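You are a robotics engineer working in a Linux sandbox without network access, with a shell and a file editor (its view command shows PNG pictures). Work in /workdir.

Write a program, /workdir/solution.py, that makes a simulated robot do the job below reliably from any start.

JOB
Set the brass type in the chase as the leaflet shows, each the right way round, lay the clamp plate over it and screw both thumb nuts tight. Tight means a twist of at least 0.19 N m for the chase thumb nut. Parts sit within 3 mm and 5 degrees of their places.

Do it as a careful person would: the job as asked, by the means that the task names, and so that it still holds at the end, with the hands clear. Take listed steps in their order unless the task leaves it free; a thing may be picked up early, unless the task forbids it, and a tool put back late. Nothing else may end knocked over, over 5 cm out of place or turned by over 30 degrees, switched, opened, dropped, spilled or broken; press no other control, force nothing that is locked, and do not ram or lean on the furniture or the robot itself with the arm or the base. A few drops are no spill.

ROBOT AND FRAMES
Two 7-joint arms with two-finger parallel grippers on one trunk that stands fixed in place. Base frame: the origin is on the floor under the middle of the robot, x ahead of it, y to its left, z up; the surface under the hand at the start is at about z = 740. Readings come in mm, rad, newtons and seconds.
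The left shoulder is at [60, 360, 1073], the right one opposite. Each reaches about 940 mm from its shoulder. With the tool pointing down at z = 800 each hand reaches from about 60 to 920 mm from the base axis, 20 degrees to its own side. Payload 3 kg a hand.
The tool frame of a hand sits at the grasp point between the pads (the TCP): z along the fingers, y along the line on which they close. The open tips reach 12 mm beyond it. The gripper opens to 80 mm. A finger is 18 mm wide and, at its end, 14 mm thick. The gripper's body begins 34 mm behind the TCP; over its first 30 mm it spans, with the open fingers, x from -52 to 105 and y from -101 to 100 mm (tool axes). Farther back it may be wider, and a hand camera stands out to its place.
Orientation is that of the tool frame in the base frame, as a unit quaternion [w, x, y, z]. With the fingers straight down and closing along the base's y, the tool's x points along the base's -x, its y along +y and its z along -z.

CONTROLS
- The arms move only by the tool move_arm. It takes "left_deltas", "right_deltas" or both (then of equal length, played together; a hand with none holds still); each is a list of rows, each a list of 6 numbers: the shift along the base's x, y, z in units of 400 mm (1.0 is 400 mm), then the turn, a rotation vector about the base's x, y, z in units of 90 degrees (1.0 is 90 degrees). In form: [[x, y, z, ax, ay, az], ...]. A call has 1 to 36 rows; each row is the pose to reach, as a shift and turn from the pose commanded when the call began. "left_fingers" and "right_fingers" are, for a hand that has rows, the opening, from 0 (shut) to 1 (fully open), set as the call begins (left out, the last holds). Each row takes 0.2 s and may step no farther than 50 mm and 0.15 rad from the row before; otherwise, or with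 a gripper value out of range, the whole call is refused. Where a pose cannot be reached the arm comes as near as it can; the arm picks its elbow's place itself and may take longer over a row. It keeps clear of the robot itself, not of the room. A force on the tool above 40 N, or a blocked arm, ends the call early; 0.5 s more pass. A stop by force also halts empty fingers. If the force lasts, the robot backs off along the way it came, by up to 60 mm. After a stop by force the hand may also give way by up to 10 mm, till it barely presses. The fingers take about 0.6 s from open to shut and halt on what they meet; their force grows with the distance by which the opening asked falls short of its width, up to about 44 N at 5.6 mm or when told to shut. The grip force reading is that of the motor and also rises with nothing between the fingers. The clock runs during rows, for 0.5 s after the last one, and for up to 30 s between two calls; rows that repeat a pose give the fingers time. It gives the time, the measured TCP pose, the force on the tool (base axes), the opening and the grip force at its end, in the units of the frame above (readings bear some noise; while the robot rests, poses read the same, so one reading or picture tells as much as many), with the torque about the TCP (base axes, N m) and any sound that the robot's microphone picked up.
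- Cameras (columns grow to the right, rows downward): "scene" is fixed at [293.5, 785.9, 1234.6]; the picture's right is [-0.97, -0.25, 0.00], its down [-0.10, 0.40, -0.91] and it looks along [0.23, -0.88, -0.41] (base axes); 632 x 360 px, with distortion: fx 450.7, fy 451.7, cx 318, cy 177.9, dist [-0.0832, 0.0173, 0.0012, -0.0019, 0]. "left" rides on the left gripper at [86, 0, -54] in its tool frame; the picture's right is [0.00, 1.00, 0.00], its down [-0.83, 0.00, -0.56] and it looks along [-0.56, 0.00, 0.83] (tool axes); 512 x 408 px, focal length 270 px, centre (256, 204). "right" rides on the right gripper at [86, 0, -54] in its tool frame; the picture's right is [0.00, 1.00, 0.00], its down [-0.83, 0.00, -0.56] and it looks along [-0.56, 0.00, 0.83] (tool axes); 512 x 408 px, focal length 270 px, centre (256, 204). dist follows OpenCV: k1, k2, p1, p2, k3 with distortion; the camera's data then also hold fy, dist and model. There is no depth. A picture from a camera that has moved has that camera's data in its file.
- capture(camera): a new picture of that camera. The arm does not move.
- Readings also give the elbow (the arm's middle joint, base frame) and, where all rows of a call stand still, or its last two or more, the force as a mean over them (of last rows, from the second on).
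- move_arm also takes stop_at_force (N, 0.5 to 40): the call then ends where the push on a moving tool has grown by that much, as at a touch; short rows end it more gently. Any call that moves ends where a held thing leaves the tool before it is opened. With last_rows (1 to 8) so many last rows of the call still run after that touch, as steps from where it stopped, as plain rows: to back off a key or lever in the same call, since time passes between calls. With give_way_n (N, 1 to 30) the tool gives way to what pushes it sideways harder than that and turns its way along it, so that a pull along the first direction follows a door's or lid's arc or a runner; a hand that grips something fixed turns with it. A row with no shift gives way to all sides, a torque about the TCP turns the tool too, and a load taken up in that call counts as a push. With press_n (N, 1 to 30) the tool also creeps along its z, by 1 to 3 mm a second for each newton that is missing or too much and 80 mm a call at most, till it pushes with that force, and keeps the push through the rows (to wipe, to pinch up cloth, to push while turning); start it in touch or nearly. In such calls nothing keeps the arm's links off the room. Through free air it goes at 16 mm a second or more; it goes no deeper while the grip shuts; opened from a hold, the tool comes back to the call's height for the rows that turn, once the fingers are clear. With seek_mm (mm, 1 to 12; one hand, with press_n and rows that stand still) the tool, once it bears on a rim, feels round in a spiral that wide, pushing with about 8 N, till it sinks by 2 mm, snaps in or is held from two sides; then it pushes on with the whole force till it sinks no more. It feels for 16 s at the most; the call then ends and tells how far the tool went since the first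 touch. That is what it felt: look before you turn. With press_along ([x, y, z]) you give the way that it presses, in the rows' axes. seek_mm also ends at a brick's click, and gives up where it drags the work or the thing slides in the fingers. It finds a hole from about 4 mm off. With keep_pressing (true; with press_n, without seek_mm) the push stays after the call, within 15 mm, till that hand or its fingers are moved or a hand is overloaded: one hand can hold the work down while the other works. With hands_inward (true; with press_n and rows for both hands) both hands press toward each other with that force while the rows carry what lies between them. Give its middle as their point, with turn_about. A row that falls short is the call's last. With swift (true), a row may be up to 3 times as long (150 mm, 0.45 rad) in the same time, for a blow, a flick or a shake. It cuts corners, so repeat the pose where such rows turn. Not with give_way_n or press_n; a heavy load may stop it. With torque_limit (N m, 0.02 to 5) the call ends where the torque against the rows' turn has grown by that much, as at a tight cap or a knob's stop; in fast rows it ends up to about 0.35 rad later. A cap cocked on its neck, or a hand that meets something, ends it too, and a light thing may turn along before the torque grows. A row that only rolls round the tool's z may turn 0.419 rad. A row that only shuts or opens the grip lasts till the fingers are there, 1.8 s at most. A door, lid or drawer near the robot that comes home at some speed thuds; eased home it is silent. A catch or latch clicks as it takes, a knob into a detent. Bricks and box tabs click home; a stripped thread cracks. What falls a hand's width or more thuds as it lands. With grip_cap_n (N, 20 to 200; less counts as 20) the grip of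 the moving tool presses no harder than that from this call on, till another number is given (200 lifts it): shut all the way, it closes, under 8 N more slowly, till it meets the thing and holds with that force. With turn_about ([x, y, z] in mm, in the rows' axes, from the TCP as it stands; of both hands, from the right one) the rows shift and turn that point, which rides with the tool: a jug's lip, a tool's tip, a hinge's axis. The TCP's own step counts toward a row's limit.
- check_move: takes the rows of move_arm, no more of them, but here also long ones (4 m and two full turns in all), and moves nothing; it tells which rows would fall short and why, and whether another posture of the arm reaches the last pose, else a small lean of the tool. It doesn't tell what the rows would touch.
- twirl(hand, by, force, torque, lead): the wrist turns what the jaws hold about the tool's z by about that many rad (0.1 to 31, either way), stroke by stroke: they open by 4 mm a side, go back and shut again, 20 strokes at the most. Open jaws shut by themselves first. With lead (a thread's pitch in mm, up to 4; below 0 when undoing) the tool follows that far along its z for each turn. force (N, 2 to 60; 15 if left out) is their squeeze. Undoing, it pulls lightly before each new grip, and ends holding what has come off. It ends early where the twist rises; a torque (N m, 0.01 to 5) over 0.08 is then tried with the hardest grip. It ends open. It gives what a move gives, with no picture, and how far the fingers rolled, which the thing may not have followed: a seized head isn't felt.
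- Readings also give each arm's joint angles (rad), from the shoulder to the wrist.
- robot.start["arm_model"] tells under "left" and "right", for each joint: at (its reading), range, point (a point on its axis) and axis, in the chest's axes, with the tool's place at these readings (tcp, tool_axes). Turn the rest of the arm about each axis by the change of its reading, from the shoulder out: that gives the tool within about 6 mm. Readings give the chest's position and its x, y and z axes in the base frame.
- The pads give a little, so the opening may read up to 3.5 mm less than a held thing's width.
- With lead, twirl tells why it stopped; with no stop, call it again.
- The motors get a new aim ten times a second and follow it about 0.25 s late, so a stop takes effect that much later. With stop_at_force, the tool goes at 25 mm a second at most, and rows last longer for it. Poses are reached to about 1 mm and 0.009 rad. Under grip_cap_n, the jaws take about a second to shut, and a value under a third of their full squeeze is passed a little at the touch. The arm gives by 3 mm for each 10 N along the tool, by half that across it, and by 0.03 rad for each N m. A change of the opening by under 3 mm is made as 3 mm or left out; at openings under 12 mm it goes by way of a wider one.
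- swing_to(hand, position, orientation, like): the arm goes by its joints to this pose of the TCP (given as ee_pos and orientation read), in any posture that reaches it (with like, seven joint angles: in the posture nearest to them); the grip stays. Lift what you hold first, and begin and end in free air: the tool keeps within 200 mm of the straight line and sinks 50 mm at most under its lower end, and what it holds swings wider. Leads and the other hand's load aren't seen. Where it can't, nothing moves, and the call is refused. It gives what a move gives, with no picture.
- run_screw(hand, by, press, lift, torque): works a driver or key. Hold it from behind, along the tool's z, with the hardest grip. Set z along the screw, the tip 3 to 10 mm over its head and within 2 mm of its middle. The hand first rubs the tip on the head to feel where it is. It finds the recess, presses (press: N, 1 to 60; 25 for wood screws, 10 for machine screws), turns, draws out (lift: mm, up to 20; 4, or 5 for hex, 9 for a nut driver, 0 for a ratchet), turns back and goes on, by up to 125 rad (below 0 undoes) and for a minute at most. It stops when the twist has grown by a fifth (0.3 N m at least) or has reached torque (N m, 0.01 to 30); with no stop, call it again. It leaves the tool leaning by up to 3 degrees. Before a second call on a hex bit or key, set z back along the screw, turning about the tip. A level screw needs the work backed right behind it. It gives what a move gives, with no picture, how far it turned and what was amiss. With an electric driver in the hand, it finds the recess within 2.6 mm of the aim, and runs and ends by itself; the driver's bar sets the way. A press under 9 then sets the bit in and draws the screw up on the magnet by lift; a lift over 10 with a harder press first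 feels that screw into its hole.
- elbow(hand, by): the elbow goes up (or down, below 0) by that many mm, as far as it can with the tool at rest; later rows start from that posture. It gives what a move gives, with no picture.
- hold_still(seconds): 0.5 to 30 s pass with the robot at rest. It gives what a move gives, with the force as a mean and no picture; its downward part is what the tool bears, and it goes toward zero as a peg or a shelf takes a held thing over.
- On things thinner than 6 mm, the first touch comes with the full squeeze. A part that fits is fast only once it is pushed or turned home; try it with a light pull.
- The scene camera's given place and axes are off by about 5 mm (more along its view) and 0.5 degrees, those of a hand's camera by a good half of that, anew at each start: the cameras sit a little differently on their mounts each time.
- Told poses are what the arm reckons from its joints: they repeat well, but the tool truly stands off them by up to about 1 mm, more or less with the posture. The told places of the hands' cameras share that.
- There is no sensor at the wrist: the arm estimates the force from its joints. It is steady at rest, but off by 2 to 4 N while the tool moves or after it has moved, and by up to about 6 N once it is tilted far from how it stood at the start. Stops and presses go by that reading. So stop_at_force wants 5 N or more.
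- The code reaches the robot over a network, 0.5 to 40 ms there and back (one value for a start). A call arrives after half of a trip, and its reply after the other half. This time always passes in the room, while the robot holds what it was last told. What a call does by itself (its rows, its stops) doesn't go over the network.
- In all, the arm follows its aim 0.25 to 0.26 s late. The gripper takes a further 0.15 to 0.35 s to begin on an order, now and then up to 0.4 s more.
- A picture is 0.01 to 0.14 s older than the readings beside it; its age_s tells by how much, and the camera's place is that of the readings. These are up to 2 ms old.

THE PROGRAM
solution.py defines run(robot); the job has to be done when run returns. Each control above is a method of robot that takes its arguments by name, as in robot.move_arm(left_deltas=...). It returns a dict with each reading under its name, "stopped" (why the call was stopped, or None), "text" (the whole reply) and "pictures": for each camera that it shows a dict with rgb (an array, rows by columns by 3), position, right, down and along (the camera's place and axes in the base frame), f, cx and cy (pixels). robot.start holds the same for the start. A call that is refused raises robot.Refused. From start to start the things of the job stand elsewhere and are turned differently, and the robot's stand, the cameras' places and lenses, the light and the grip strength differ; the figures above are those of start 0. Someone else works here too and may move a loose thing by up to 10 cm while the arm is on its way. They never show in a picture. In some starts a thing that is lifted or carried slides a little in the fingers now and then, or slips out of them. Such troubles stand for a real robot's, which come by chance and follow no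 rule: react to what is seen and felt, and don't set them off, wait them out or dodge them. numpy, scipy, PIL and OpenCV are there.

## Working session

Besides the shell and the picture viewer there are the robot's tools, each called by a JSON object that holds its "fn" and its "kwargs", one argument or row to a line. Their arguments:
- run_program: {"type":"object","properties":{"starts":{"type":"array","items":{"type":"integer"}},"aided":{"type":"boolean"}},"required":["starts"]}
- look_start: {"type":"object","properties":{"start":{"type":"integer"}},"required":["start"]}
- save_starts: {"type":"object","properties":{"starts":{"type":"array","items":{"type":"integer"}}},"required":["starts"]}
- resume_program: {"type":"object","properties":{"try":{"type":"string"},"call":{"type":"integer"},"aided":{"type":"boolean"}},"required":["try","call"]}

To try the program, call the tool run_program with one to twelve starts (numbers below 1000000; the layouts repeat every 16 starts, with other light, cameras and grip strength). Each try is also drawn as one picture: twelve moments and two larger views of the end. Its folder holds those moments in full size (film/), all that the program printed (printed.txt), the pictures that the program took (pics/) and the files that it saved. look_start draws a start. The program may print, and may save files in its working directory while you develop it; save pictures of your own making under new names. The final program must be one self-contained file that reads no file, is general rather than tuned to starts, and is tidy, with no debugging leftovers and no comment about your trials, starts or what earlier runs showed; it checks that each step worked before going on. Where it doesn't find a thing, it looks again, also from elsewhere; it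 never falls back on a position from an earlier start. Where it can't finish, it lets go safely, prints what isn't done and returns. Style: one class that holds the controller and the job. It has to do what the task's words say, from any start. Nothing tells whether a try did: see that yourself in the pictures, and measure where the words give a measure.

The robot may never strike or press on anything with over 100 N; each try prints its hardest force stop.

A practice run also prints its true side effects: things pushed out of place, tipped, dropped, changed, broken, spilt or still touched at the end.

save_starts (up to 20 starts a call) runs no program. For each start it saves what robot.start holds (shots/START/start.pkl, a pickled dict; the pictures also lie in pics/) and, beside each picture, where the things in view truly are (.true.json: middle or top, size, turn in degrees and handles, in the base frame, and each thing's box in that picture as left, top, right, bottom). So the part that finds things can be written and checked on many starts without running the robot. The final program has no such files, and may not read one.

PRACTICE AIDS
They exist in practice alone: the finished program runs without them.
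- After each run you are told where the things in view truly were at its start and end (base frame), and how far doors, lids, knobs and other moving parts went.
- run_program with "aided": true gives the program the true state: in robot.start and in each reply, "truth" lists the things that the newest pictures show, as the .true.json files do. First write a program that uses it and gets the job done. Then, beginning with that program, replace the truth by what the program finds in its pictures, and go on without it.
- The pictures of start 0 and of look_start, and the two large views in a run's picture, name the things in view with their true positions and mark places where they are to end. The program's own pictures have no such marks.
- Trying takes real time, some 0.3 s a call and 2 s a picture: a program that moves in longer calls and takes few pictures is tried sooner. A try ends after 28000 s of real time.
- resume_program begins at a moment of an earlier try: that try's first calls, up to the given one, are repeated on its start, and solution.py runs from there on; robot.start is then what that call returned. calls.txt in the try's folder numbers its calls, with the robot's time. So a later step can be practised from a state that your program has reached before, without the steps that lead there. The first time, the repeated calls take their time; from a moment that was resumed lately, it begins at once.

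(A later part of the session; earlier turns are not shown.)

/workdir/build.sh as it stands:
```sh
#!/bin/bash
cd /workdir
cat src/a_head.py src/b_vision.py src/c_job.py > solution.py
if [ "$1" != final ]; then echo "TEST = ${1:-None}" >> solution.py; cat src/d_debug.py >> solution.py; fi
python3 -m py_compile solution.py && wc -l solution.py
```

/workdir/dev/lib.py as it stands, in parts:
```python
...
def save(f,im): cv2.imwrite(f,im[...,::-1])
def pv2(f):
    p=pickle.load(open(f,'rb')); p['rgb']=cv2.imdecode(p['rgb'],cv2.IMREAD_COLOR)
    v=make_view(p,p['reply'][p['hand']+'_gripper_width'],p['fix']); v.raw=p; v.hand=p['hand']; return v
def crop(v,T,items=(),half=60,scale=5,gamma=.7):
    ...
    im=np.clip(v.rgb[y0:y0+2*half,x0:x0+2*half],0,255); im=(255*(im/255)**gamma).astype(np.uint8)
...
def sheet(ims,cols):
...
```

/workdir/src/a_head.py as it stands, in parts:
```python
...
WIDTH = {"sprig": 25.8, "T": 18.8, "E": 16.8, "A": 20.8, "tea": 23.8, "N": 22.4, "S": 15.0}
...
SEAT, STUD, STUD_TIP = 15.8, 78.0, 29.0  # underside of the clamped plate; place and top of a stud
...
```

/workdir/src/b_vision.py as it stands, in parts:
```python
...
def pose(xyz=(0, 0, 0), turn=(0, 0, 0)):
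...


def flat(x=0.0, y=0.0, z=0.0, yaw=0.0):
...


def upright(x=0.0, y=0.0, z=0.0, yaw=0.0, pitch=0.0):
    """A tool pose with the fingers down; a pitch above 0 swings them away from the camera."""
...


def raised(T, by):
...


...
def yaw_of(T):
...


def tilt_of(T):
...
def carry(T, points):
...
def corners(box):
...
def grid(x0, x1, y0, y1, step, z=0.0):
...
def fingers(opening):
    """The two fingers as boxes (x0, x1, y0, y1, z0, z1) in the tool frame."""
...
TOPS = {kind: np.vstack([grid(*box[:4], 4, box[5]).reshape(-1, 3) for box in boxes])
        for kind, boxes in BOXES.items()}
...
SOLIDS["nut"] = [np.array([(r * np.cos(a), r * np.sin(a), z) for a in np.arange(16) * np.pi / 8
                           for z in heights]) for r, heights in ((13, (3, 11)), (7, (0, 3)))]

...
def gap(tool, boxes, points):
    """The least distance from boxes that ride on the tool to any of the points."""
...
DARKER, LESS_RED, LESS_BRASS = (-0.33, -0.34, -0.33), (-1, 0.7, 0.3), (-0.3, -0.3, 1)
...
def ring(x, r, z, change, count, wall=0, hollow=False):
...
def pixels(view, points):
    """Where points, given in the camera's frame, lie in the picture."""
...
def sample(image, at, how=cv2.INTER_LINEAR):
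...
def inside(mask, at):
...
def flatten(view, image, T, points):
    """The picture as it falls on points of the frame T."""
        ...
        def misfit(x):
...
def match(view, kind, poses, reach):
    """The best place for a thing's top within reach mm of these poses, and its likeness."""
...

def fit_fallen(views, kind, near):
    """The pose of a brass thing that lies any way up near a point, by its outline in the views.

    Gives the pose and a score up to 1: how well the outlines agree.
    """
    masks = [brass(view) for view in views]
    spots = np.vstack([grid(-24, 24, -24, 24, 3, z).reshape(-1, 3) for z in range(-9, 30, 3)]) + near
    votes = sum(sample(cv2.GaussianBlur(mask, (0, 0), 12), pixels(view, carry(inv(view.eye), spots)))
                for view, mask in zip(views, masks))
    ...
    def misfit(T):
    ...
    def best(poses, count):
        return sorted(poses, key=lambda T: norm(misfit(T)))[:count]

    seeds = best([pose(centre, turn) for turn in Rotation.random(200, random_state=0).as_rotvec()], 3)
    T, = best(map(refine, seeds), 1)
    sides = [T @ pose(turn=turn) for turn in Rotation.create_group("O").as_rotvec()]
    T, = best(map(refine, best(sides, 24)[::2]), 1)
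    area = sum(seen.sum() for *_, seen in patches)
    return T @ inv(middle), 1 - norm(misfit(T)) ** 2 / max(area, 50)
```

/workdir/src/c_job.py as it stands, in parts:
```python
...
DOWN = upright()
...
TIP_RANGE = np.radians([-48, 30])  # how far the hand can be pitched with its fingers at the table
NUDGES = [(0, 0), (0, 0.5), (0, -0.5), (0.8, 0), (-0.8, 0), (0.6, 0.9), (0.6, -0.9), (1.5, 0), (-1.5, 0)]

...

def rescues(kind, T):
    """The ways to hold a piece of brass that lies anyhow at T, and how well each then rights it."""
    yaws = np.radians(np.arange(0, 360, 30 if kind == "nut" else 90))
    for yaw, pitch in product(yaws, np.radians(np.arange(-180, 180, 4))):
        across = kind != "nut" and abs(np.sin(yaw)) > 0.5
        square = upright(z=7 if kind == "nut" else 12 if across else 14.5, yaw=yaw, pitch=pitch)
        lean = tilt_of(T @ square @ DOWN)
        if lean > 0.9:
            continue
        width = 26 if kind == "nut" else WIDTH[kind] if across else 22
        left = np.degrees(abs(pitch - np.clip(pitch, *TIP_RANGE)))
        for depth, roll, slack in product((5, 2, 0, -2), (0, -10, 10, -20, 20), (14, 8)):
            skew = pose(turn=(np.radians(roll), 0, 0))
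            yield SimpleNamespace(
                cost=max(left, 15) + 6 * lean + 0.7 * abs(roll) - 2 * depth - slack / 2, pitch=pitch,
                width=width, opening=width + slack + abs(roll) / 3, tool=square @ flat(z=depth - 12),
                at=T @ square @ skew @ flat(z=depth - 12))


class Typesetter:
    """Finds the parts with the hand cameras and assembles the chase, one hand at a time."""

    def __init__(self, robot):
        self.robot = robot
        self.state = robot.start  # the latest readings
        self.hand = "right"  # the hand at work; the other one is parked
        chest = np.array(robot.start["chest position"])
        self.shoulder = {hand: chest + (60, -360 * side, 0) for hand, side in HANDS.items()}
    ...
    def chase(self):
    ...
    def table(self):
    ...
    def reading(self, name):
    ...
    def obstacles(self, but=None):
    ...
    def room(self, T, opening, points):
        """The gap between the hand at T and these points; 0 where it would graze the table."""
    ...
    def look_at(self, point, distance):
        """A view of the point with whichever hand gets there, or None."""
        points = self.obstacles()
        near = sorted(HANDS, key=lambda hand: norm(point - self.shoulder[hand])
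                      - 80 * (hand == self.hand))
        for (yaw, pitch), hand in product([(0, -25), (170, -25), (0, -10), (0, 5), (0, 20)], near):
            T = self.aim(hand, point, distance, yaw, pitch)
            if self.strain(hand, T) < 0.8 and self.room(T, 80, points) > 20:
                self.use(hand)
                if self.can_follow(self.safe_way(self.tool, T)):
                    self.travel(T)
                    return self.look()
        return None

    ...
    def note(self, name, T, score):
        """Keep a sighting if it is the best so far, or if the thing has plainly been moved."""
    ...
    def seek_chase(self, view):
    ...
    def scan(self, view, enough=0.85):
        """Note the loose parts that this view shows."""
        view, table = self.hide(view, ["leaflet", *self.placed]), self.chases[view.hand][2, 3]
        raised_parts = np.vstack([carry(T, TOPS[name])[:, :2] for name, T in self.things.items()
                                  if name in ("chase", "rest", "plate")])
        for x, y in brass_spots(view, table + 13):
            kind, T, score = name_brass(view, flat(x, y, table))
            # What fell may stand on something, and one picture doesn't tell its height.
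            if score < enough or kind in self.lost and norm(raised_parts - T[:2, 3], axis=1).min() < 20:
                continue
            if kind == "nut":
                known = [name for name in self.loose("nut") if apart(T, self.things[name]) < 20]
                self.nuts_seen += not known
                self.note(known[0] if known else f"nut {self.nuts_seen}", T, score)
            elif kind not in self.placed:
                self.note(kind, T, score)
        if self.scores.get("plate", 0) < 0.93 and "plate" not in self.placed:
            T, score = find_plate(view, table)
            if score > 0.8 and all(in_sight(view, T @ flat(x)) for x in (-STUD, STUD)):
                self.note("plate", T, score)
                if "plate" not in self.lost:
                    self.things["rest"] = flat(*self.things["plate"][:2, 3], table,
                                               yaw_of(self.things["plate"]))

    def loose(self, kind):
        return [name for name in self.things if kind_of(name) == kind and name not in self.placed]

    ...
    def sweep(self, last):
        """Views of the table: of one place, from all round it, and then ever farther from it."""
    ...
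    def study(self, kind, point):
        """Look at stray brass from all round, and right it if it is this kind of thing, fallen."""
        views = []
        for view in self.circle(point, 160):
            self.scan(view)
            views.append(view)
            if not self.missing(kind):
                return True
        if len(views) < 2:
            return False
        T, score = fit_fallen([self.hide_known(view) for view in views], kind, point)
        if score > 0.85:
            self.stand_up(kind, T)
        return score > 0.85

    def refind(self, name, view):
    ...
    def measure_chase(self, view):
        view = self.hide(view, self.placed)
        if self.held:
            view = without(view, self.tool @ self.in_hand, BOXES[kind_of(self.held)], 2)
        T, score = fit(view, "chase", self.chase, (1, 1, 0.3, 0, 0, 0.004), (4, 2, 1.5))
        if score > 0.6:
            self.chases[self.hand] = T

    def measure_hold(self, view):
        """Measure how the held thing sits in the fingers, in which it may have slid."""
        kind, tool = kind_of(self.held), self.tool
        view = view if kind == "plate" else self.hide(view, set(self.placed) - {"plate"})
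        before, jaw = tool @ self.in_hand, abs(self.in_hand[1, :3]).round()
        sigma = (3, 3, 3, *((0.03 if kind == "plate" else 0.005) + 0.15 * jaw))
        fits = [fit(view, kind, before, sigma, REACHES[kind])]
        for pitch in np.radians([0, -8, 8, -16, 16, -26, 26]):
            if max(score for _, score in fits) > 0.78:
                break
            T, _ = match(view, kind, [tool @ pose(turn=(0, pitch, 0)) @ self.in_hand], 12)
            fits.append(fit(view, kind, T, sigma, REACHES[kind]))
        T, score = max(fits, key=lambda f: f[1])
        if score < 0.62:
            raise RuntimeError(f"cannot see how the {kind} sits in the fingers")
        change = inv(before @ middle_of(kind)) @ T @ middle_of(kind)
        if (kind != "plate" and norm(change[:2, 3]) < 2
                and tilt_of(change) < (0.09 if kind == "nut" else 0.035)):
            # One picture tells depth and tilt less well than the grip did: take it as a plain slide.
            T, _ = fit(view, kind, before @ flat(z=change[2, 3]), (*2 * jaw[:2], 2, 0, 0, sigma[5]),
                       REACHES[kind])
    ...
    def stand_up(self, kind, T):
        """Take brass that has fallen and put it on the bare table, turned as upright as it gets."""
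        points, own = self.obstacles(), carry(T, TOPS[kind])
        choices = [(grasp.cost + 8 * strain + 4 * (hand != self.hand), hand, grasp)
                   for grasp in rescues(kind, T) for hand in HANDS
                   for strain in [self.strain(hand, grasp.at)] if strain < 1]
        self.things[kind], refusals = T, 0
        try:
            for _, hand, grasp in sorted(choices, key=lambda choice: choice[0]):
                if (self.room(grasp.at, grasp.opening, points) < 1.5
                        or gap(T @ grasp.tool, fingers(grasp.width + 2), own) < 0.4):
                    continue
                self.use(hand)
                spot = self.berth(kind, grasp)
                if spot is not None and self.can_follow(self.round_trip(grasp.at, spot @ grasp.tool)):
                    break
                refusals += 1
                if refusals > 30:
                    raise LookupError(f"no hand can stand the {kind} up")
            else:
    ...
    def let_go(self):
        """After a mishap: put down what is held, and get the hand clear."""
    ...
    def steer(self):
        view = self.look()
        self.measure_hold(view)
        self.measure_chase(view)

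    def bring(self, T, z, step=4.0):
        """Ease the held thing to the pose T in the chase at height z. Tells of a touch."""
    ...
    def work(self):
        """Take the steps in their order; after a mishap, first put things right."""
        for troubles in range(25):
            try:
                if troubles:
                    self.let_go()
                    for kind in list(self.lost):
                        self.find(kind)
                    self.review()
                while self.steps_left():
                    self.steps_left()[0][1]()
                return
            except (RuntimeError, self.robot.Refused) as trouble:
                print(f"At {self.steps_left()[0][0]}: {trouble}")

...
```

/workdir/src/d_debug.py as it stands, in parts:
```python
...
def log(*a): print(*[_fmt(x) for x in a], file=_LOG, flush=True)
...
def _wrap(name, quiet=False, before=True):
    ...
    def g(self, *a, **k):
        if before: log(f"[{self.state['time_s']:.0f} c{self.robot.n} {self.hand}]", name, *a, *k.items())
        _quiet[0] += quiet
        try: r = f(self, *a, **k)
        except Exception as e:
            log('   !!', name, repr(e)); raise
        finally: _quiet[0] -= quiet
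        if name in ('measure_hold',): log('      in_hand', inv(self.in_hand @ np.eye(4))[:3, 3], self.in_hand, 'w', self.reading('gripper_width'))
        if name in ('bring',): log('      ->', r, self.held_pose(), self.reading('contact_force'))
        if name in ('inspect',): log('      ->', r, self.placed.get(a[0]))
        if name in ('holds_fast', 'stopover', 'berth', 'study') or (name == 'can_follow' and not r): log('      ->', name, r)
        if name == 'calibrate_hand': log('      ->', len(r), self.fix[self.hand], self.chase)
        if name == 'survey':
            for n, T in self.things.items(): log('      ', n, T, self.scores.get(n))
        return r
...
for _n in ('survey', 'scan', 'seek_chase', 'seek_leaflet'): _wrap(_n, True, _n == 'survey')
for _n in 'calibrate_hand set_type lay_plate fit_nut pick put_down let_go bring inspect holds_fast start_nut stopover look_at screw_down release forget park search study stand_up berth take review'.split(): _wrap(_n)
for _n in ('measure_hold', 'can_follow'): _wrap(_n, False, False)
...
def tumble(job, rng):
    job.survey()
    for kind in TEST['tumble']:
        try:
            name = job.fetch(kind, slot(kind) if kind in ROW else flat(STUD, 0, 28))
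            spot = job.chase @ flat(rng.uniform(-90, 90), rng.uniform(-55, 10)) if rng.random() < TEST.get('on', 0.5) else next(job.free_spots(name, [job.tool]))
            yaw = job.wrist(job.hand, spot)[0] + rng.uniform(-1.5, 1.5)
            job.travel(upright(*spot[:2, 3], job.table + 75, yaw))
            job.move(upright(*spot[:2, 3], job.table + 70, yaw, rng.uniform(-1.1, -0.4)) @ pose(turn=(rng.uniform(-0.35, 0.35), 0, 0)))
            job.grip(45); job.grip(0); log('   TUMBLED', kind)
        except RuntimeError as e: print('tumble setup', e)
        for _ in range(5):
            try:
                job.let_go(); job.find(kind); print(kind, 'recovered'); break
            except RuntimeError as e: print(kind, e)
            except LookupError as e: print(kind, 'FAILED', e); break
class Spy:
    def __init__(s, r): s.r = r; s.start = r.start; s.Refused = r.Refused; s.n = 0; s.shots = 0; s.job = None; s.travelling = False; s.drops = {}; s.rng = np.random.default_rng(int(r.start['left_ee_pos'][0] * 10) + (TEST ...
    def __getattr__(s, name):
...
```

```bash
cd /workdir && grep -H "fit view[0-9]* chase 0.[0-7]" runs/01[6-9]*/log.txt | cut -c1-150; grep -v "find_plate" runs/017_start0/log.txt | cut -c1-170 | sed -n '/lay_plate/,$p' | grep -v " turn " | head -80
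```

```text
runs/016_start1/log.txt:      fit view65 chase 0.73 d [0.04, -0.2, 0.25, -0.0, 0.0, 0.22] at [589.38, 98.93, 740.76, 0.0, 0.0, -89.68]
runs/016_start1/log.txt:      fit view66 chase 0.77 d [0.03, 0.11, -0.16, 0.0, -0.0, 0.01] at [589.48, 98.9, 740.6, 0.0, 0.0, -89.67]
runs/016_start1/log.txt:      fit view67 chase 0.75 d [-0.15, 0.11, 0.05, 0.0, -0.0, -0.12] at [589.59, 99.05, 740.65, 0.0, 0.0, -89.79]
runs/016_start1/log.txt:      fit view68 chase 0.76 d [0.14, -0.24, 0.12, -0.0, -0.0, -0.02] at [589.35, 98.91, 740.77, 0.0, 0.0, -89.81]
runs/016_start1/log.txt:      fit view69 chase 0.75 d [-0.1, 0.09, 0.08, 0.0, -0.0, 0.04] at [589.44, 99.0, 740.85, 0.0, 0.0, -89.77]
runs/016_start1/log.txt:      fit view70 chase 0.76 d [0.09, 0.07, -0.04, 0.0, 0.0, 0.02] at [589.51, 98.91, 740.81, 0.0, 0.0, -89.75]
runs/016_start1/log.txt:      fit view71 chase 0.78 d [-0.1, -0.01, -0.03, 0.0, -0.0, 0.09] at [589.5, 99.01, 740.78, 0.0, 0.0, -89.66]
runs/016_start1/log.txt:      fit view72 chase 0.76 d [-0.11, -0.29, -0.05, -0.0, 0.0, 0.04] at [589.21, 99.12, 740.72, 0.0, 0.0, -89.62]
runs/016_start1/log.txt:      fit view73 chase 0.78 d [0.11, 0.03, 0.05, -0.0, 0.0, 0.09] at [589.24, 99.01, 740.77, 0.0, 0.0, -89.53]
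runs/016_start1/log.txt:      fit view74 chase 0.78 d [0.1, -0.32, -0.15, -0.0, -0.0, -0.01] at [588.92, 98.91, 740.62, 0.0, 0.0, -89.54]
runs/016_start1/log.txt:      fit view79 chase 0.71 d [-0.08, 0.33, -0.06, -0.0, 0.0, -0.03] at [589.26, 98.99, 740.56, 0.0, 0.0, -89.58]
runs/016_start1/log.txt:      fit view80 chase 0.73 d [-0.17, -0.25, 0.14, -0.0, 0.0, 0.02] at [589.01, 99.15, 740.7, 0.0, 0.0, -89.56]
runs/016_start1/log.txt:      fit view81 chase 0.73 d [0.05, 0.25, -0.17, 0.0, 0.0, -0.02] at [589.26, 99.1, 740.53, 0.0, 0.0, -89.57]
runs/016_start1/log.txt:      fit view82 chase 0.76 d [0.02, -0.32, 0.02, -0.0, -0.0, 0.06] at [588.94, 99.08, 740.56, 0.0, 0.0, -89.51]
runs/016_start1/log.txt:      fit view83 chase 0.72 d [-0.13, -0.11, -0.05, -0.0, 0.0, 0.01] at [588.83, 99.2, 740.5, 0.0, 0.0, -89.5]
runs/016_start1/log.txt:      fit view84 chase 0.79 d [0.0, -0.03, 0.02, 0.0, -0.0, 0.05] at [588.8, 99.2, 740.52, 0.0, 0.0, -89.45]
runs/016_start1/log.txt:      fit view85 chase 0.73 d [1.07, 0.81, 0.22, 0.0, 0.0, -0.89] at [589.62, 98.13, 740.74, -0.0, 0.0, -90.34]
runs/017_start0/log.txt:      fit view59 chase 0.00 d [0.0, 0.0, -0.0, 0.0, 0.0, 0.0] at [638.52, -50.26, 740.6, 0.0, -0.0, -89.95]
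runs/017_start0/log.txt:      fit view60 chase 0.03 d [-0.0, 0.44, -0.02, -0.0, 0.0, 0.01] at [638.96, -50.26, 740.58, 0.0, -0.0, -89.94]
runs/017_start0/log.txt:      fit view65 chase 0.73 d [0.32, -0.07, -0.2, 0.0, -0.0, -0.13] at [638.76, -50.54, 740.48, -0.0, 0.0, -90.07]
runs/017_start0/log.txt:      fit view66 chase 0.77 d [-0.07, 0.11, 0.06, -0.0, -0.0, -0.03] at [638.88, -50.46, 740.54, -0.0, 0.0, -90.1]
runs/017_start0/log.txt:      fit view67 chase 0.78 d [0.05, 0.13, -0.02, -0.0, -0.0, -0.06] at [639.0, -50.52, 740.51, -0.0, 0.0, -90.16]
runs/017_start0/log.txt:      fit view68 chase 0.72 d [-0.34, 0.91, 0.36, -0.0, 0.0, 0.39] at [639.91, -50.18, 740.88, 0.0, -0.0, -89.77]
runs/017_start0/log.txt:      fit view72 chase 0.57 d [0.53, -0.17, -0.03, -0.0, -0.0, 0.06] at [639.74, -50.71, 740.84, 0.0, -0.0, -89.7]
runs/017_start0/log.txt:      fit view73 chase 0.56 d [0.16, -0.12, -0.0, -0.0, -0.0, 0.03] at [639.8, -50.34, 740.87, 0.0, -0.0, -89.74]
runs/017_start5/log.txt:      fit view56 chase 0.71 d [-0.04, 0.09, -0.35, -0.0, -0.0, 0.01] at [690.84, 100.38, 741.49, -0.0, 0.0, -90.0]
runs/017_start5/log.txt:      fit view57 chase 0.68 d [-0.12, -0.17, 0.07, -0.0, 0.0, 0.07] at [690.67, 100.5, 741.56, -0.0, 0.0, -89.93]
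runs/017_start5/log.txt:      fit view58 chase 0.72 d [0.67, 0.53, 0.11, -0.0, 0.0, -0.61] at [691.2, 99.82, 741.66, 0.0, 0.0, -90.54]
[285 c200 left] lay_plate
[285 c200 left] park
   c202 elbow None () (left hand out of reach, approached as far as the arm can: row 1)
[290 c203 right] pick plate {cost=0.00 plain=True width=48 opening=62.00 tool=[0.0, -0.0, 10.0, -180.0, 0.0, 0.0] spin=[0.0, 0.0, 0.0, 0.0, 0.0, 180.0]}
      fit view56 plate 0.95 d [-0.05, 0.49, -0.66, 0.21, -0.12, -0.19] at [758.75, -10.39, 758.91, 0.07, -0.26, -89.98]
      fit view57 plate 0.98 d [2.94, 0.05, 0.15, -0.08, 0.11, -0.0] at [758.81, -10.32, 759.06, 0.1, -0.1, -89.98]
[297 c208 right] take plate [758.78, -10.32, 769.06, -127.24, 127.19, -0.15] 48
      fit view58 plate 0.95 d [-0.28, 0.01, -0.2, -0.17, 0.02, -0.05] at [758.57, -10.93, 773.98, -0.02, 0.04, -89.95]
      in_hand [-0.51, -0.03, 10.45] [0.52, -0.01, 10.45, 179.87, 0.69, -0.11] w 47.60
      fit view59 plate 0.98 d [-0.02, -0.02, 0.03, -0.17, -0.06, 0.09] at [639.06, -50.41, 782.69, -0.2, 0.13, -89.95]
      in_hand [-0.47, -0.04, 10.42] [0.49, 0.01, 10.42, 179.7, 0.55, -0.2] w 47.60
      fit view59 chase 0.00 d [0.0, 0.0, -0.0, 0.0, 0.0, 0.0] at [638.52, -50.26, 740.6, 0.0, -0.0, -89.95]
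[305 c215 right] bring [0.0, 0.12, 15.8, 0.0, 0.0, 0.0] 42.10 (step 5.00)
      -> False [0.12, 0.42, 42.0, 0.27, 0.12, 0.0] (-0.40 -1.50 -1.70)
      fit view60 plate 0.98 d [0.02, -0.0, -0.0, -0.07, -0.04, 0.01] at [639.07, -50.59, 782.67, 0.22, -0.1, -89.94]
      in_hand [-0.49, -0.05, 10.43] [0.52, 0.01, 10.43, 179.64, 0.54, -0.26] w 47.60
      fit view60 chase 0.03 d [-0.0, 0.44, -0.02, -0.0, 0.0, 0.01] at [638.96, -50.26, 740.58, 0.0, -0.0, -89.94]
[307 c217 right] bring [0.0, 0.12, 15.8, 0.0, 0.0, 0.0] 38.10
      -> False [-0.19, -0.23, 38.37, 0.28, 0.16, 0.01] (0.30 -0.10 -2.20)
[308 c218 right] bring [0.0, 0.12, 15.8, 0.0, 0.0, 0.0] 35.60
      -> False [-0.09, 0.07, 35.57, 0.28, 0.16, 0.01] (-0.50 0.10 -2.10)
[309 c219 right] bring [0.0, 0.12, 15.8, 0.0, 0.0, 0.0] 13.80 (step 2.00)
   c220 move_arm stopped in row 13 (right hand): the force on the tool changed by as much as was asked; the commanded pose now lies on the row's line, as far along as the
      -> True [-0.26, -0.26, 16.57, 0.12, -0.0, 0.01] (0.80 -0.90 -2.10)
[312 c220 right] release
[315 c223 right] inspect plate view61 [0.0, 0.12, 15.8, 0.0, 0.0, 0.0]
      fit view61 chase 0.87 d [-0.05, 0.31, 0.08, -0.0, 0.0, 0.01] at [638.83, -50.22, 740.68, 0.0, -0.0, -89.94]
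      fit view61 plate 0.81 d [-0.06, -0.62, 0.82, -0.01, -0.07, 0.04] at [638.33, -50.15, 757.3, -0.07, -0.05, -89.9]
      -> True [-0.06, -0.5, 16.62, -0.01, -0.07, 0.04]
[315 c223 right] fit_nut 78.00
[315 c223 right] start_nut 78.00
[315 c224 right] pick nut 2 {cost=1.00 plain=True width=26 opening=40 tool=[0.0, -0.0, 14.5, -180.0, 0.0, 0.0] spin=[0.0, 0.0, 0.0, -0.0, -0.0, -160.0]}
      fit view62 nut 0.98 d [-0.36, -0.03, -0.02, -0.0, -0.0, -0.0] at [744.82, -208.65, 740.74, -0.0, 0.0, -160.0]
      fit view63 nut 1.00 d [-0.17, 0.65, -0.29, -0.0, -0.0, -0.0] at [744.94, -208.5, 740.45, -0.0, 0.0, -160.0]
[321 c229 right] take nut 2 [744.94, -208.5, 754.95, -31.26, 177.27, 0.0] 26
      fit view64 nut 0.95 d [0.32, 0.02, 0.61, 0.04, -0.68, 0.0] at [744.97, -208.73, 755.23, -0.94, -0.22, -160.0]
      fit view64 nut 0.99 d [-0.0, 0.01, -0.17, 0.0, -0.0, 0.0] at [745.27, -208.61, 755.06, -0.0, 0.0, -160.0]
      in_hand [0.38, -0.04, 13.77] [-0.38, -0.01, 13.77, 179.89, 0.44, 0.03] w 24.50
      fit view65 nut 0.80 d [2.28, 0.03, 1.44, 0.14, -2.93, 0.0] at [640.43, -129.97, 783.79, -1.47, -2.7, -54.01]
      in_hand [-1.27, -0.04, 12.41] [1.9, -0.03, 12.33, -179.93, -0.44, 4.57] w 24.50
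      fit view65 chase 0.73 d [0.32, -0.07, -0.2, 0.0, -0.0, -0.13] at [638.76, -50.54, 740.48, -0.0, 0.0, -90.07]
[331 c236 right] bring [78.0, 0.0, 28.0, 0.0, 0.0, 36.0] 38.00 (step 5.00)
      -> False [77.62, 0.22, 37.93, 0.02, -0.09, 36.05] (-0.70 0.40 -0.10)
      fit view66 nut 0.80 d [0.31, 0.08, 0.19, 0.16, 0.11, -0.0] at [639.41, -128.25, 778.76, 0.15, -0.06, -54.03]
      fit view66 nut 0.80 d [0.0, 0.03, -0.17, -0.0, 0.0, -0.0] at [639.19, -128.03, 778.59, -0.05, -0.08, -54.02]
      in_hand [-1.27, -0.06, 12.39] [1.9, -0.06, 12.31, -179.93, -0.44, 4.57] w 24.50
      fit view66 chase 0.77 d [-0.07, 0.11, 0.06, -0.0, -0.0, -0.03] at [638.88, -50.46, 740.54, -0.0, 0.0, -90.1]
[332 c238 right] bring [78.0, 0.0, 28.0, 0.0, 0.0, 36.0] 34.00
      -> False [77.67, -0.35, 34.25, 0.03, -0.09, 36.18] (-0.50 -1.10 -0.20)
[334 c239 right] bring [78.0, 0.0, 28.0, 0.0, 0.0, 36.0] 31.50
      -> False [77.67, 0.35, 31.25, 0.03, -0.09, 36.18] (0.30 -1.10 0.10)
[335 c240 right] bring [78.0, 0.0, 28.0, 0.0, 0.0, 36.0] 26.00 (step 2.00)
   c241 move_arm stopped in row 4 (right hand): the force on the tool changed by as much as was asked; the commanded pose now lies on the row's line, as far along as the 
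      -> True [77.57, 0.55, 30.35, 0.03, -0.09, 36.18] (0.20 -1.00 0.40)
[339 c242 right] holds_fast
      -> holds_fast False
[343 c245 right] bring [78.0, 0.5, 28.0, 0.0, 0.0, 36.0] 38.00 (step 5.00)
      -> False [77.68, 0.96, 38.35, 0.1, -0.18, 35.92] (0.30 -1.10 0.90)
      fit view67 nut 0.80 d [0.51, 0.06, 0.29, 0.18, -0.49, -0.0] at [639.84, -128.76, 778.97, -0.12, -0.74, -54.18]
      fit view67 nut 0.80 d [0.0, 0.03, -0.25, -0.0, 0.0, -0.0] at [639.51, -128.37, 778.72, -0.05, -0.2, -54.18]
      in_hand [-1.27, -0.09, 12.36] [1.9, -0.09, 12.28, -179.93, -0.44, 4.57] w 24.50
      fit view67 chase 0.78 d [0.05, 0.13, -0.02, -0.0, -0.0, -0.06] at [639.0, -50.52, 740.51, -0.0, 0.0, -90.16]
[346 c247 right] bring [78.0, 0.5, 28.0, 0.0, 0.0, 36.0] 34.00
      -> False [77.98, 0.51, 34.51, 0.02, -0.26, 35.88] (0.70 -1.00 1.10)
[347 c248 right] bring [78.0, 0.5, 28.0, 0.0, 0.0, 36.0] 31.50
      -> False [78.27, 0.61, 31.71, 0.02, -0.26, 35.88] (-0.90 -2.20 0.30)
[348 c249 right] bring [78.0, 0.5, 28.0, 0.0, 0.0, 36.0] 26.00 (step 2.00)
   c250 move_arm stopped in row 4 (right hand): the force on the tool changed by as much as was asked; the commanded pose now lies on the row's line, as far along as the 
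      -> True [78.17, 0.71, 30.21, 0.02, -0.26, 35.88] (-0.10 -1.30 1.40)
[352 c251 right] holds_fast
      -> holds_fast True
[355 c253 right] screw_down nut 2
   c325 move_arm stopped in row 3 (right hand): the torque grew by the amount asked; the commanded pose is now the measured one (stopped in row 3 (right hand): the torque
[515 c327 right] release
[517 c330 right] inspect nut 2 view68 [78.0, 0.0, 21.8, 0.0, 0.0, 0.0]
      fit view68 chase 0.72 d [-0.34, 0.91, 0.36, -0.0, 0.0, 0.39] at [639.91, -50.18, 740.88, 0.0, -0.0, -89.77]
      fit view68 nut 0.96 d [0.14, -0.4, -0.0, -0.0, 0.0, 0.0] at [639.83, -126.82, 762.68, 0.0, -0.0, -89.77]
      -> True [76.64, -0.4, 21.8, -0.0, 0.0, 0.0]
[517 c330 right] fit_nut -78.00
[517 c330 right] start_nut -78.00
```

```bash
cd /workdir && grep -H "fit_fallen.* nut" runs/*/log.txt | cut -c1-220; cat > dev/t_col.py <<'E'
exec(open('/workdir/dev/lib.py').read())
import re,os
def evenness(view,T):
    points=np.concatenate([ring(0,r,11,DARKER,40)[:,:3] for r in (5.5,6,6.5,7,8)])
    eye=carry(inv(T),view.eye[:3,3])
    at=pixels(view,carry(inv(view.eye)@T,points))
    if eye[2]<0.5*norm(eye) or not inside(view.free,at).all(): return None
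    red=sample(np.ascontiguousarray(view.rgb[...,0]),at)[0]
    return round(float(np.percentile(red,6)/np.median(red)),2), round(float(np.degrees(np.arccos(eye[2]/norm(eye)))))
ims=[]
for f in sorted(glob.glob('runs/*/log.txt')):
    for l in open(f):
        m=re.match(r'\s+fit_fallen \(([\d ]+)\) nut ([\d.]+) (\[.*?\])',l)
        if m:
            x=eval(m[3]); T=pose(x[:3],np.radians(x[3:]))
            vs=[pv2(os.path.dirname(f)+f'/v{int(n):03d}.pkl') for n in m[1].split()]
            F=T@pose((0,0,14),(np.pi,0,0))
            print(f,m[2],x,[evenness(v,T) for v in vs],[evenness(v,F) for v in vs])
            ims+=[crop(v,T@flat(z=7),[],half=40,scale=3) for v in (vs+vs)[:4]]
save('o.png',sheet(ims,4))
E
python3 dev/t_col.py
```

```text
runs/020_start1/log.txt:      fit_fallen (82 83 84 85) nut 0.96 [591.02, 161.28, 750.49, 3.76, -9.56, 143.26] z axis [0.01, -0.14, 0.99] up in thing [0.09, -0.1, 0.99] low 749.55 1.95
runs/020_start2/log.txt:      fit_fallen (65 66 67 68) nut 0.97 [594.46, 23.58, 764.54, 160.21, 75.27, 13.07] z axis [0.15, 0.02, -0.99] up in thing [0.11, 0.1, -0.99] low 751.68 1.89
runs/020_start2/log.txt:      fit_fallen (71 72 73 74) nut 0.97 [415.26, 28.53, 753.86, -115.98, -20.81, 112.11] z axis [-1.0, 0.04, -0.03] up in thing [-0.92, -0.39, -0.03] low 740.58 1.82
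runs/020_start6/log.txt:      fit_fallen (97 98 99 100) nut 0.98 [580.24, -0.92, 738.97, 1.2, -8.2, 49.89] z axis [-0.12, -0.08, 0.99] up in thing [0.13, -0.04, 0.99] low 737.99 1.99
runs/020_start1/log.txt 0.96 [591.02, 161.28, 750.49, 3.76, -9.56, 143.26] [(0.88, 13), (0.88, 29), (0.86, 57), (0.9, 41)] [None, None, None, None]
runs/020_start2/log.txt 0.97 [594.46, 23.58, 764.54, 160.21, 75.27, 13.07] [None, None, None, None] [(0.89, 8), (0.84, 28), (0.87, 48), (0.92, 40)]
runs/020_start2/log.txt 0.97 [415.26, 28.53, 753.86, -115.98, -20.81, 112.11] [None, (0.86, 59), (0.9, 52), None] [None, None, None, None]
runs/020_start6/log.txt 0.98 [580.24, -0.92, 738.97, 1.2, -8.2, 49.89] [(0.95, 9), (0.74, 25), (0.6, 48), (0.92, 38)] [None, None, None, None]
```

View /workdir/o.png

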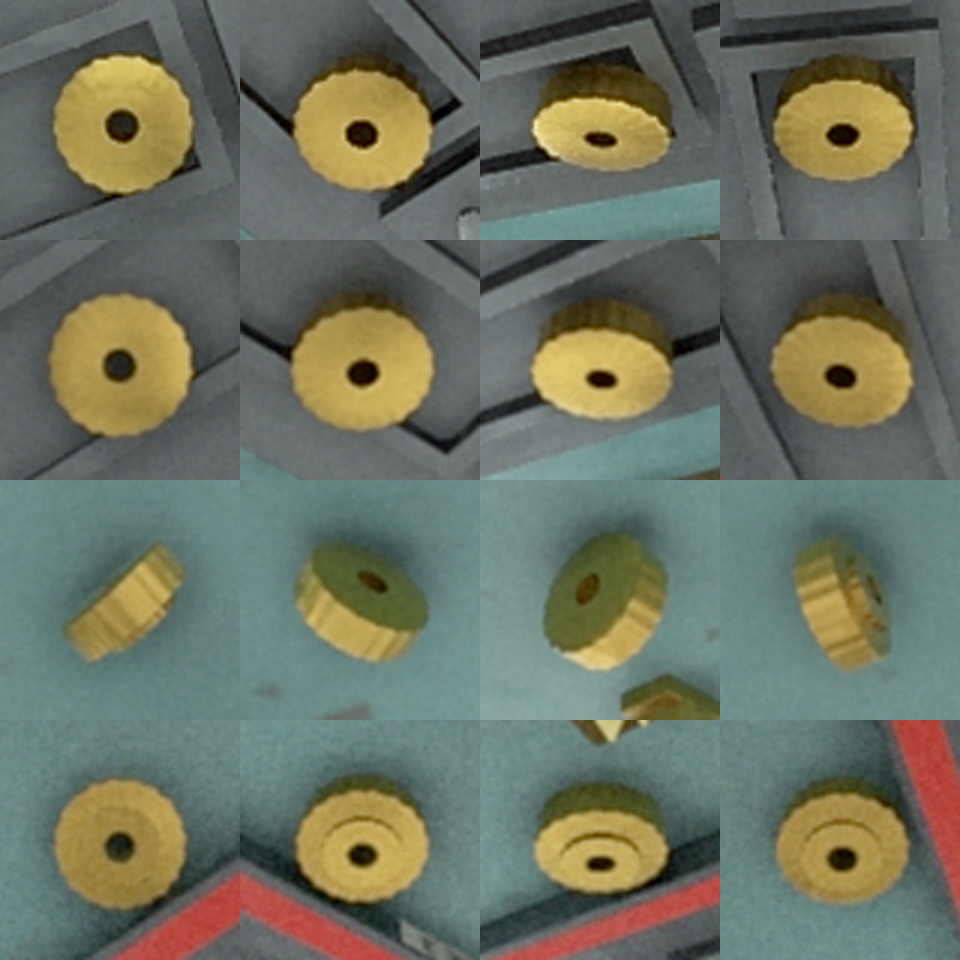

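```bash
cd /workdir && python3 - <<'E'
s=open('dev/t_col.py').read()
a=s.index('def evenness'); b=s.index('ims=[]')
s=s[:a]+'''def evenness(view,T):
    eye=carry(inv(T),view.eye[:3,3])
    if eye[2]<0.5*norm(eye): return None
    points=grid(-12,12,-12,12,0.5,11)
    top=flatten(view,view.rgb[...,0].copy(),T,points)
    lines=top/cv2.morphologyEx(top,cv2.MORPH_CLOSE,np.ones((7,7)))
    r=norm(points[...,:2],axis=2)
    return round(float(np.percentile(lines[(r>5.5)&(r<9.5)],3)),2)
'''+s[b:]
open('dev/t_col.py','w').write(s)
E
python3 dev/t_col.py
```

```text
runs/020_start1/log.txt 0.96 [591.02, 161.28, 750.49, 3.76, -9.56, 143.26] [0.94, 0.96, 0.95, 0.96] [None, None, None, None]
runs/020_start2/log.txt 0.97 [594.46, 23.58, 764.54, 160.21, 75.27, 13.07] [None, None, None, None] [0.95, 0.97, 0.97, 0.96]
runs/020_start2/log.txt 0.97 [415.26, 28.53, 753.86, -115.98, -20.81, 112.11] [None, 0.92, 0.93, None] [None, None, None, None]
runs/020_start6/log.txt 0.98 [580.24, -0.92, 738.97, 1.2, -8.2, 49.89] [0.92, 0.74, 0.55, 0.74] [None, None, None, None]
```

```bash
cd /workdir && rm -rf src_v20 && cp -r src src_v20 && python3 - <<'E'
def sub(f,a,b):
    s=open(f).read(); assert s.count(a)==1,(s.count(a),a); open(f,'w').write(s.replace(a,b))
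V='src/b_vision.py'; J='src/c_job.py'
sub(V,'''def fit_fallen(views''','''def smoothness(views, T):
    """How even the top of a nut at T looks; on its other side, the collar draws a dark line."""
    points, found = grid(-12, 12, -12, 12, 0.5, 11), []
    collar = abs(norm(points[..., :2], axis=2) - 7.5) < 2
    for view in views:
        eye = carry(inv(T), view.eye[:3, 3])
        if eye[2] > 0.5 * norm(eye):
            top = flatten(view, view.rgb, T, points)[..., 0] + 1
            lines = top / cv2.morphologyEx(top, cv2.MORPH_CLOSE, np.ones((7, 7)))
            found.append(np.percentile(lines[collar], 3))
    return np.median(found or [0.86])


def fit_fallen(views''')
sub(V,'''    return T @ inv(middle), 1 - norm(misfit(T)) ** 2 / max(area, 50)''',
'''    score, T = 1 - norm(misfit(T)) ** 2 / max(area, 50), T @ inv(middle)
    if kind == "nut":
        T = max(T, T @ pose((0, 0, 14), (np.pi, 0, 0)), key=partial(smoothness, views))
    return T, score''')
sub(V,'''for r, heights in ((13, (3, 11)), (7, (0, 3)))]''','''for r, heights in ((13, (3, 11)), (7.5, (0, 3)))]''')
s=open(J).read()
a=s.index('def rescues'); b=s.index('class Typesetter')
s=s[:a]+'''def rescues(kind, T):
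    """The ways to hold a piece of brass that lies anyhow at T, and how well each then rights it."""
    turns = product(range(0, 360, 10), range(-180, 180, 8)) if kind == "nut" else product(
        range(0, 360, 90), range(-180, 180, 4))
    for yaw, pitch in np.radians(list(turns)):
        across = kind != "nut" and abs(np.sin(yaw)) > 0.5
        square = upright(z=7 if kind == "nut" else 12 if across else 14.5, yaw=yaw, pitch=pitch)
        lean = tilt_of(T @ square @ DOWN)
        if lean > 0.9:
            continue
        width = 26 if kind == "nut" else WIDTH[kind] if across else 22
        left = np.degrees(abs(pitch - np.clip(pitch, *TIP_RANGE)))
        for depth, roll, slack in product((5, 2, 0, -2), (0, -10, 10, -20, 20), (14, 8)):
            tool, skewed = (square @ pose(turn=(turn, 0, 0)) @ flat(z=depth - 12)
                            for turn in (0, np.radians(roll)))
            pads = carry(skewed, corners((-9, 9, -15, 15, -20, 12)))
            rise = 0 if kind == "nut" or across else max(0, 7.5 - pads[:, 2].min())  # off the foot
            if rise < 5:
                yield SimpleNamespace(
                    cost=max(left, 15) + 6 * lean + 0.7 * abs(roll) + 2 * (rise - depth) - slack / 2,
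                    pitch=pitch, width=width, opening=width + slack + abs(roll) / 3,
                    tool=raised(tool, rise), at=T @ raised(skewed, rise))


'''+s[b:]
open(J,'w').write(s)
sub(J,'''        points, own = self.obstacles(), carry(T, TOPS[kind])
''','''        points = self.obstacles()
''')
sub(J,'''                if (self.room(grasp.at, grasp.opening, points) < 1.5
                        or gap(T @ grasp.tool, fingers(grasp.width + 2), own) < 0.4):
''','''                if self.room(grasp.at, grasp.opening, points) < 1.5:
''')
sub(J,'''        if score > 0.85:
            self.stand_up(kind, T)
        return score > 0.85
''','''        if score < 0.85:
            return False
        if kind == "nut" and tilt_of(T) < 0.2 and T[2, 3] < self.table + 4:
            self.note(self.new_nut(), flat(*T[:2, 3], self.table), score)
        else:
            self.stand_up(kind, T)
        return True
''')
sub(J,'''                self.nuts_seen += not known
                self.note(known[0] if known else f"nut {self.nuts_seen}", T, score)
''','''                if known or kind not in self.lost:  # nor does it tell which way up a nut fell
                    self.note(known[0] if known else self.new_nut(), T, score)
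''')
sub(J,'''    def loose(self, kind):''','''    def new_nut(self):
        self.nuts_seen += 1
        return f"nut {self.nuts_seen}"

    def loose(self, kind):''')
sub(J,'''        if score > 0.6:
            self.chases[self.hand] = T
''','''        if score > 0.6:
            self.shift_chase(T)
        return score

    def shift_chase(self, T):
        """Note the chase and its contents at T; the other hand keeps its own measure if it agrees."""
        for hand, old in self.chases.items():
            if hand == self.hand or norm((carry(old, ENDS) - carry(T, ENDS))[:, :2], axis=1).max() > 3:
                self.chases[hand] = raised(T, (old[2, 3] - T[2, 3]) * (hand != self.hand))
        self.things.update({name: T @ place for name, place in self.placed.items()}, chase=T)

    def find_chase(self):
        """Make sure of where the chase is; it lies loose on the table."""
        self.scores.pop("chase", None)
        for view in filter(None, self.sweep(self.chase[:3, 3])):
            self.seek_chase(view)
            if "chase" in self.scores:
                T = self.things["chase"]
                self.shift_chase(flat(*T[:2, 3], self.table, yaw_of(T)))
                self.measure_chase(view)
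                return
        raise LookupError("the chase was not found")
''')
sub(J,'''        self.measure_hold(view)
        self.measure_chase(view)
''','''        self.measure_hold(view)
        if self.measure_chase(view) < 0.4 and self.held != "plate":  # the plate hides the chase
            raise RuntimeError("the chase is not where it was")
''')
sub(J,'''                    self.let_go()
                    for kind''','''                    self.let_go()
                if troubles and len(self.chases) == 2:
                    self.find_chase()
                    for kind''')
sub(J,'''NUDGES = [''','''ENDS = [(-STUD, 0, 0), (STUD, 0, 0)]
NUDGES = [''')
E
grep -n "nuts_seen" src/c_job.py; ./build.sh
```

```text
90:        self.nuts_seen = 0
386:        self.nuts_seen += 1
387:        return f"nut {self.nuts_seen}"
1594 solution.py
```

```bash
cd /workdir && python3 - <<'E'
def sub(f,a,b):
    s=open(f).read(); assert s.count(a)==1,(s.count(a),a); open(f,'w').write(s.replace(a,b))
J='src/c_job.py'
sub(J,'''                self.shift_chase(flat(*T[:2, 3], self.table, yaw_of(T)))
                self.measure_chase(view)
                return
''','''                self.shift_chase(flat(*T[:2, 3], self.table, yaw_of(T)))
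            if self.measure_chase(view) > 0.6 or "chase" in self.scores:
                return
''')
D='src/d_debug.py'
sub(D,"search study stand_up","search find_chase study stand_up")
sub(D,"""            except LookupError as e: print(kind, 'FAILED', e); break
""","""            except LookupError as e: print(kind, 'FAILED', e); break
        job.let_go()
""")
sub(D,"        if name in ('inspect',)","        if name == 'take': log('      -> w', self.reading('gripper_width'))\n        if name == 'screw_down': log('      ->', self.state.get('stopped'), self.tool, self.placed[a[0]])\n        if name in ('inspect',)")
sub(D,"log('   !!', name, repr(e)); raise","log('   !!', name, repr(e), 'w', self.reading('gripper_width')); raise")
E
./build.sh
```

```text
1597 solution.py
```

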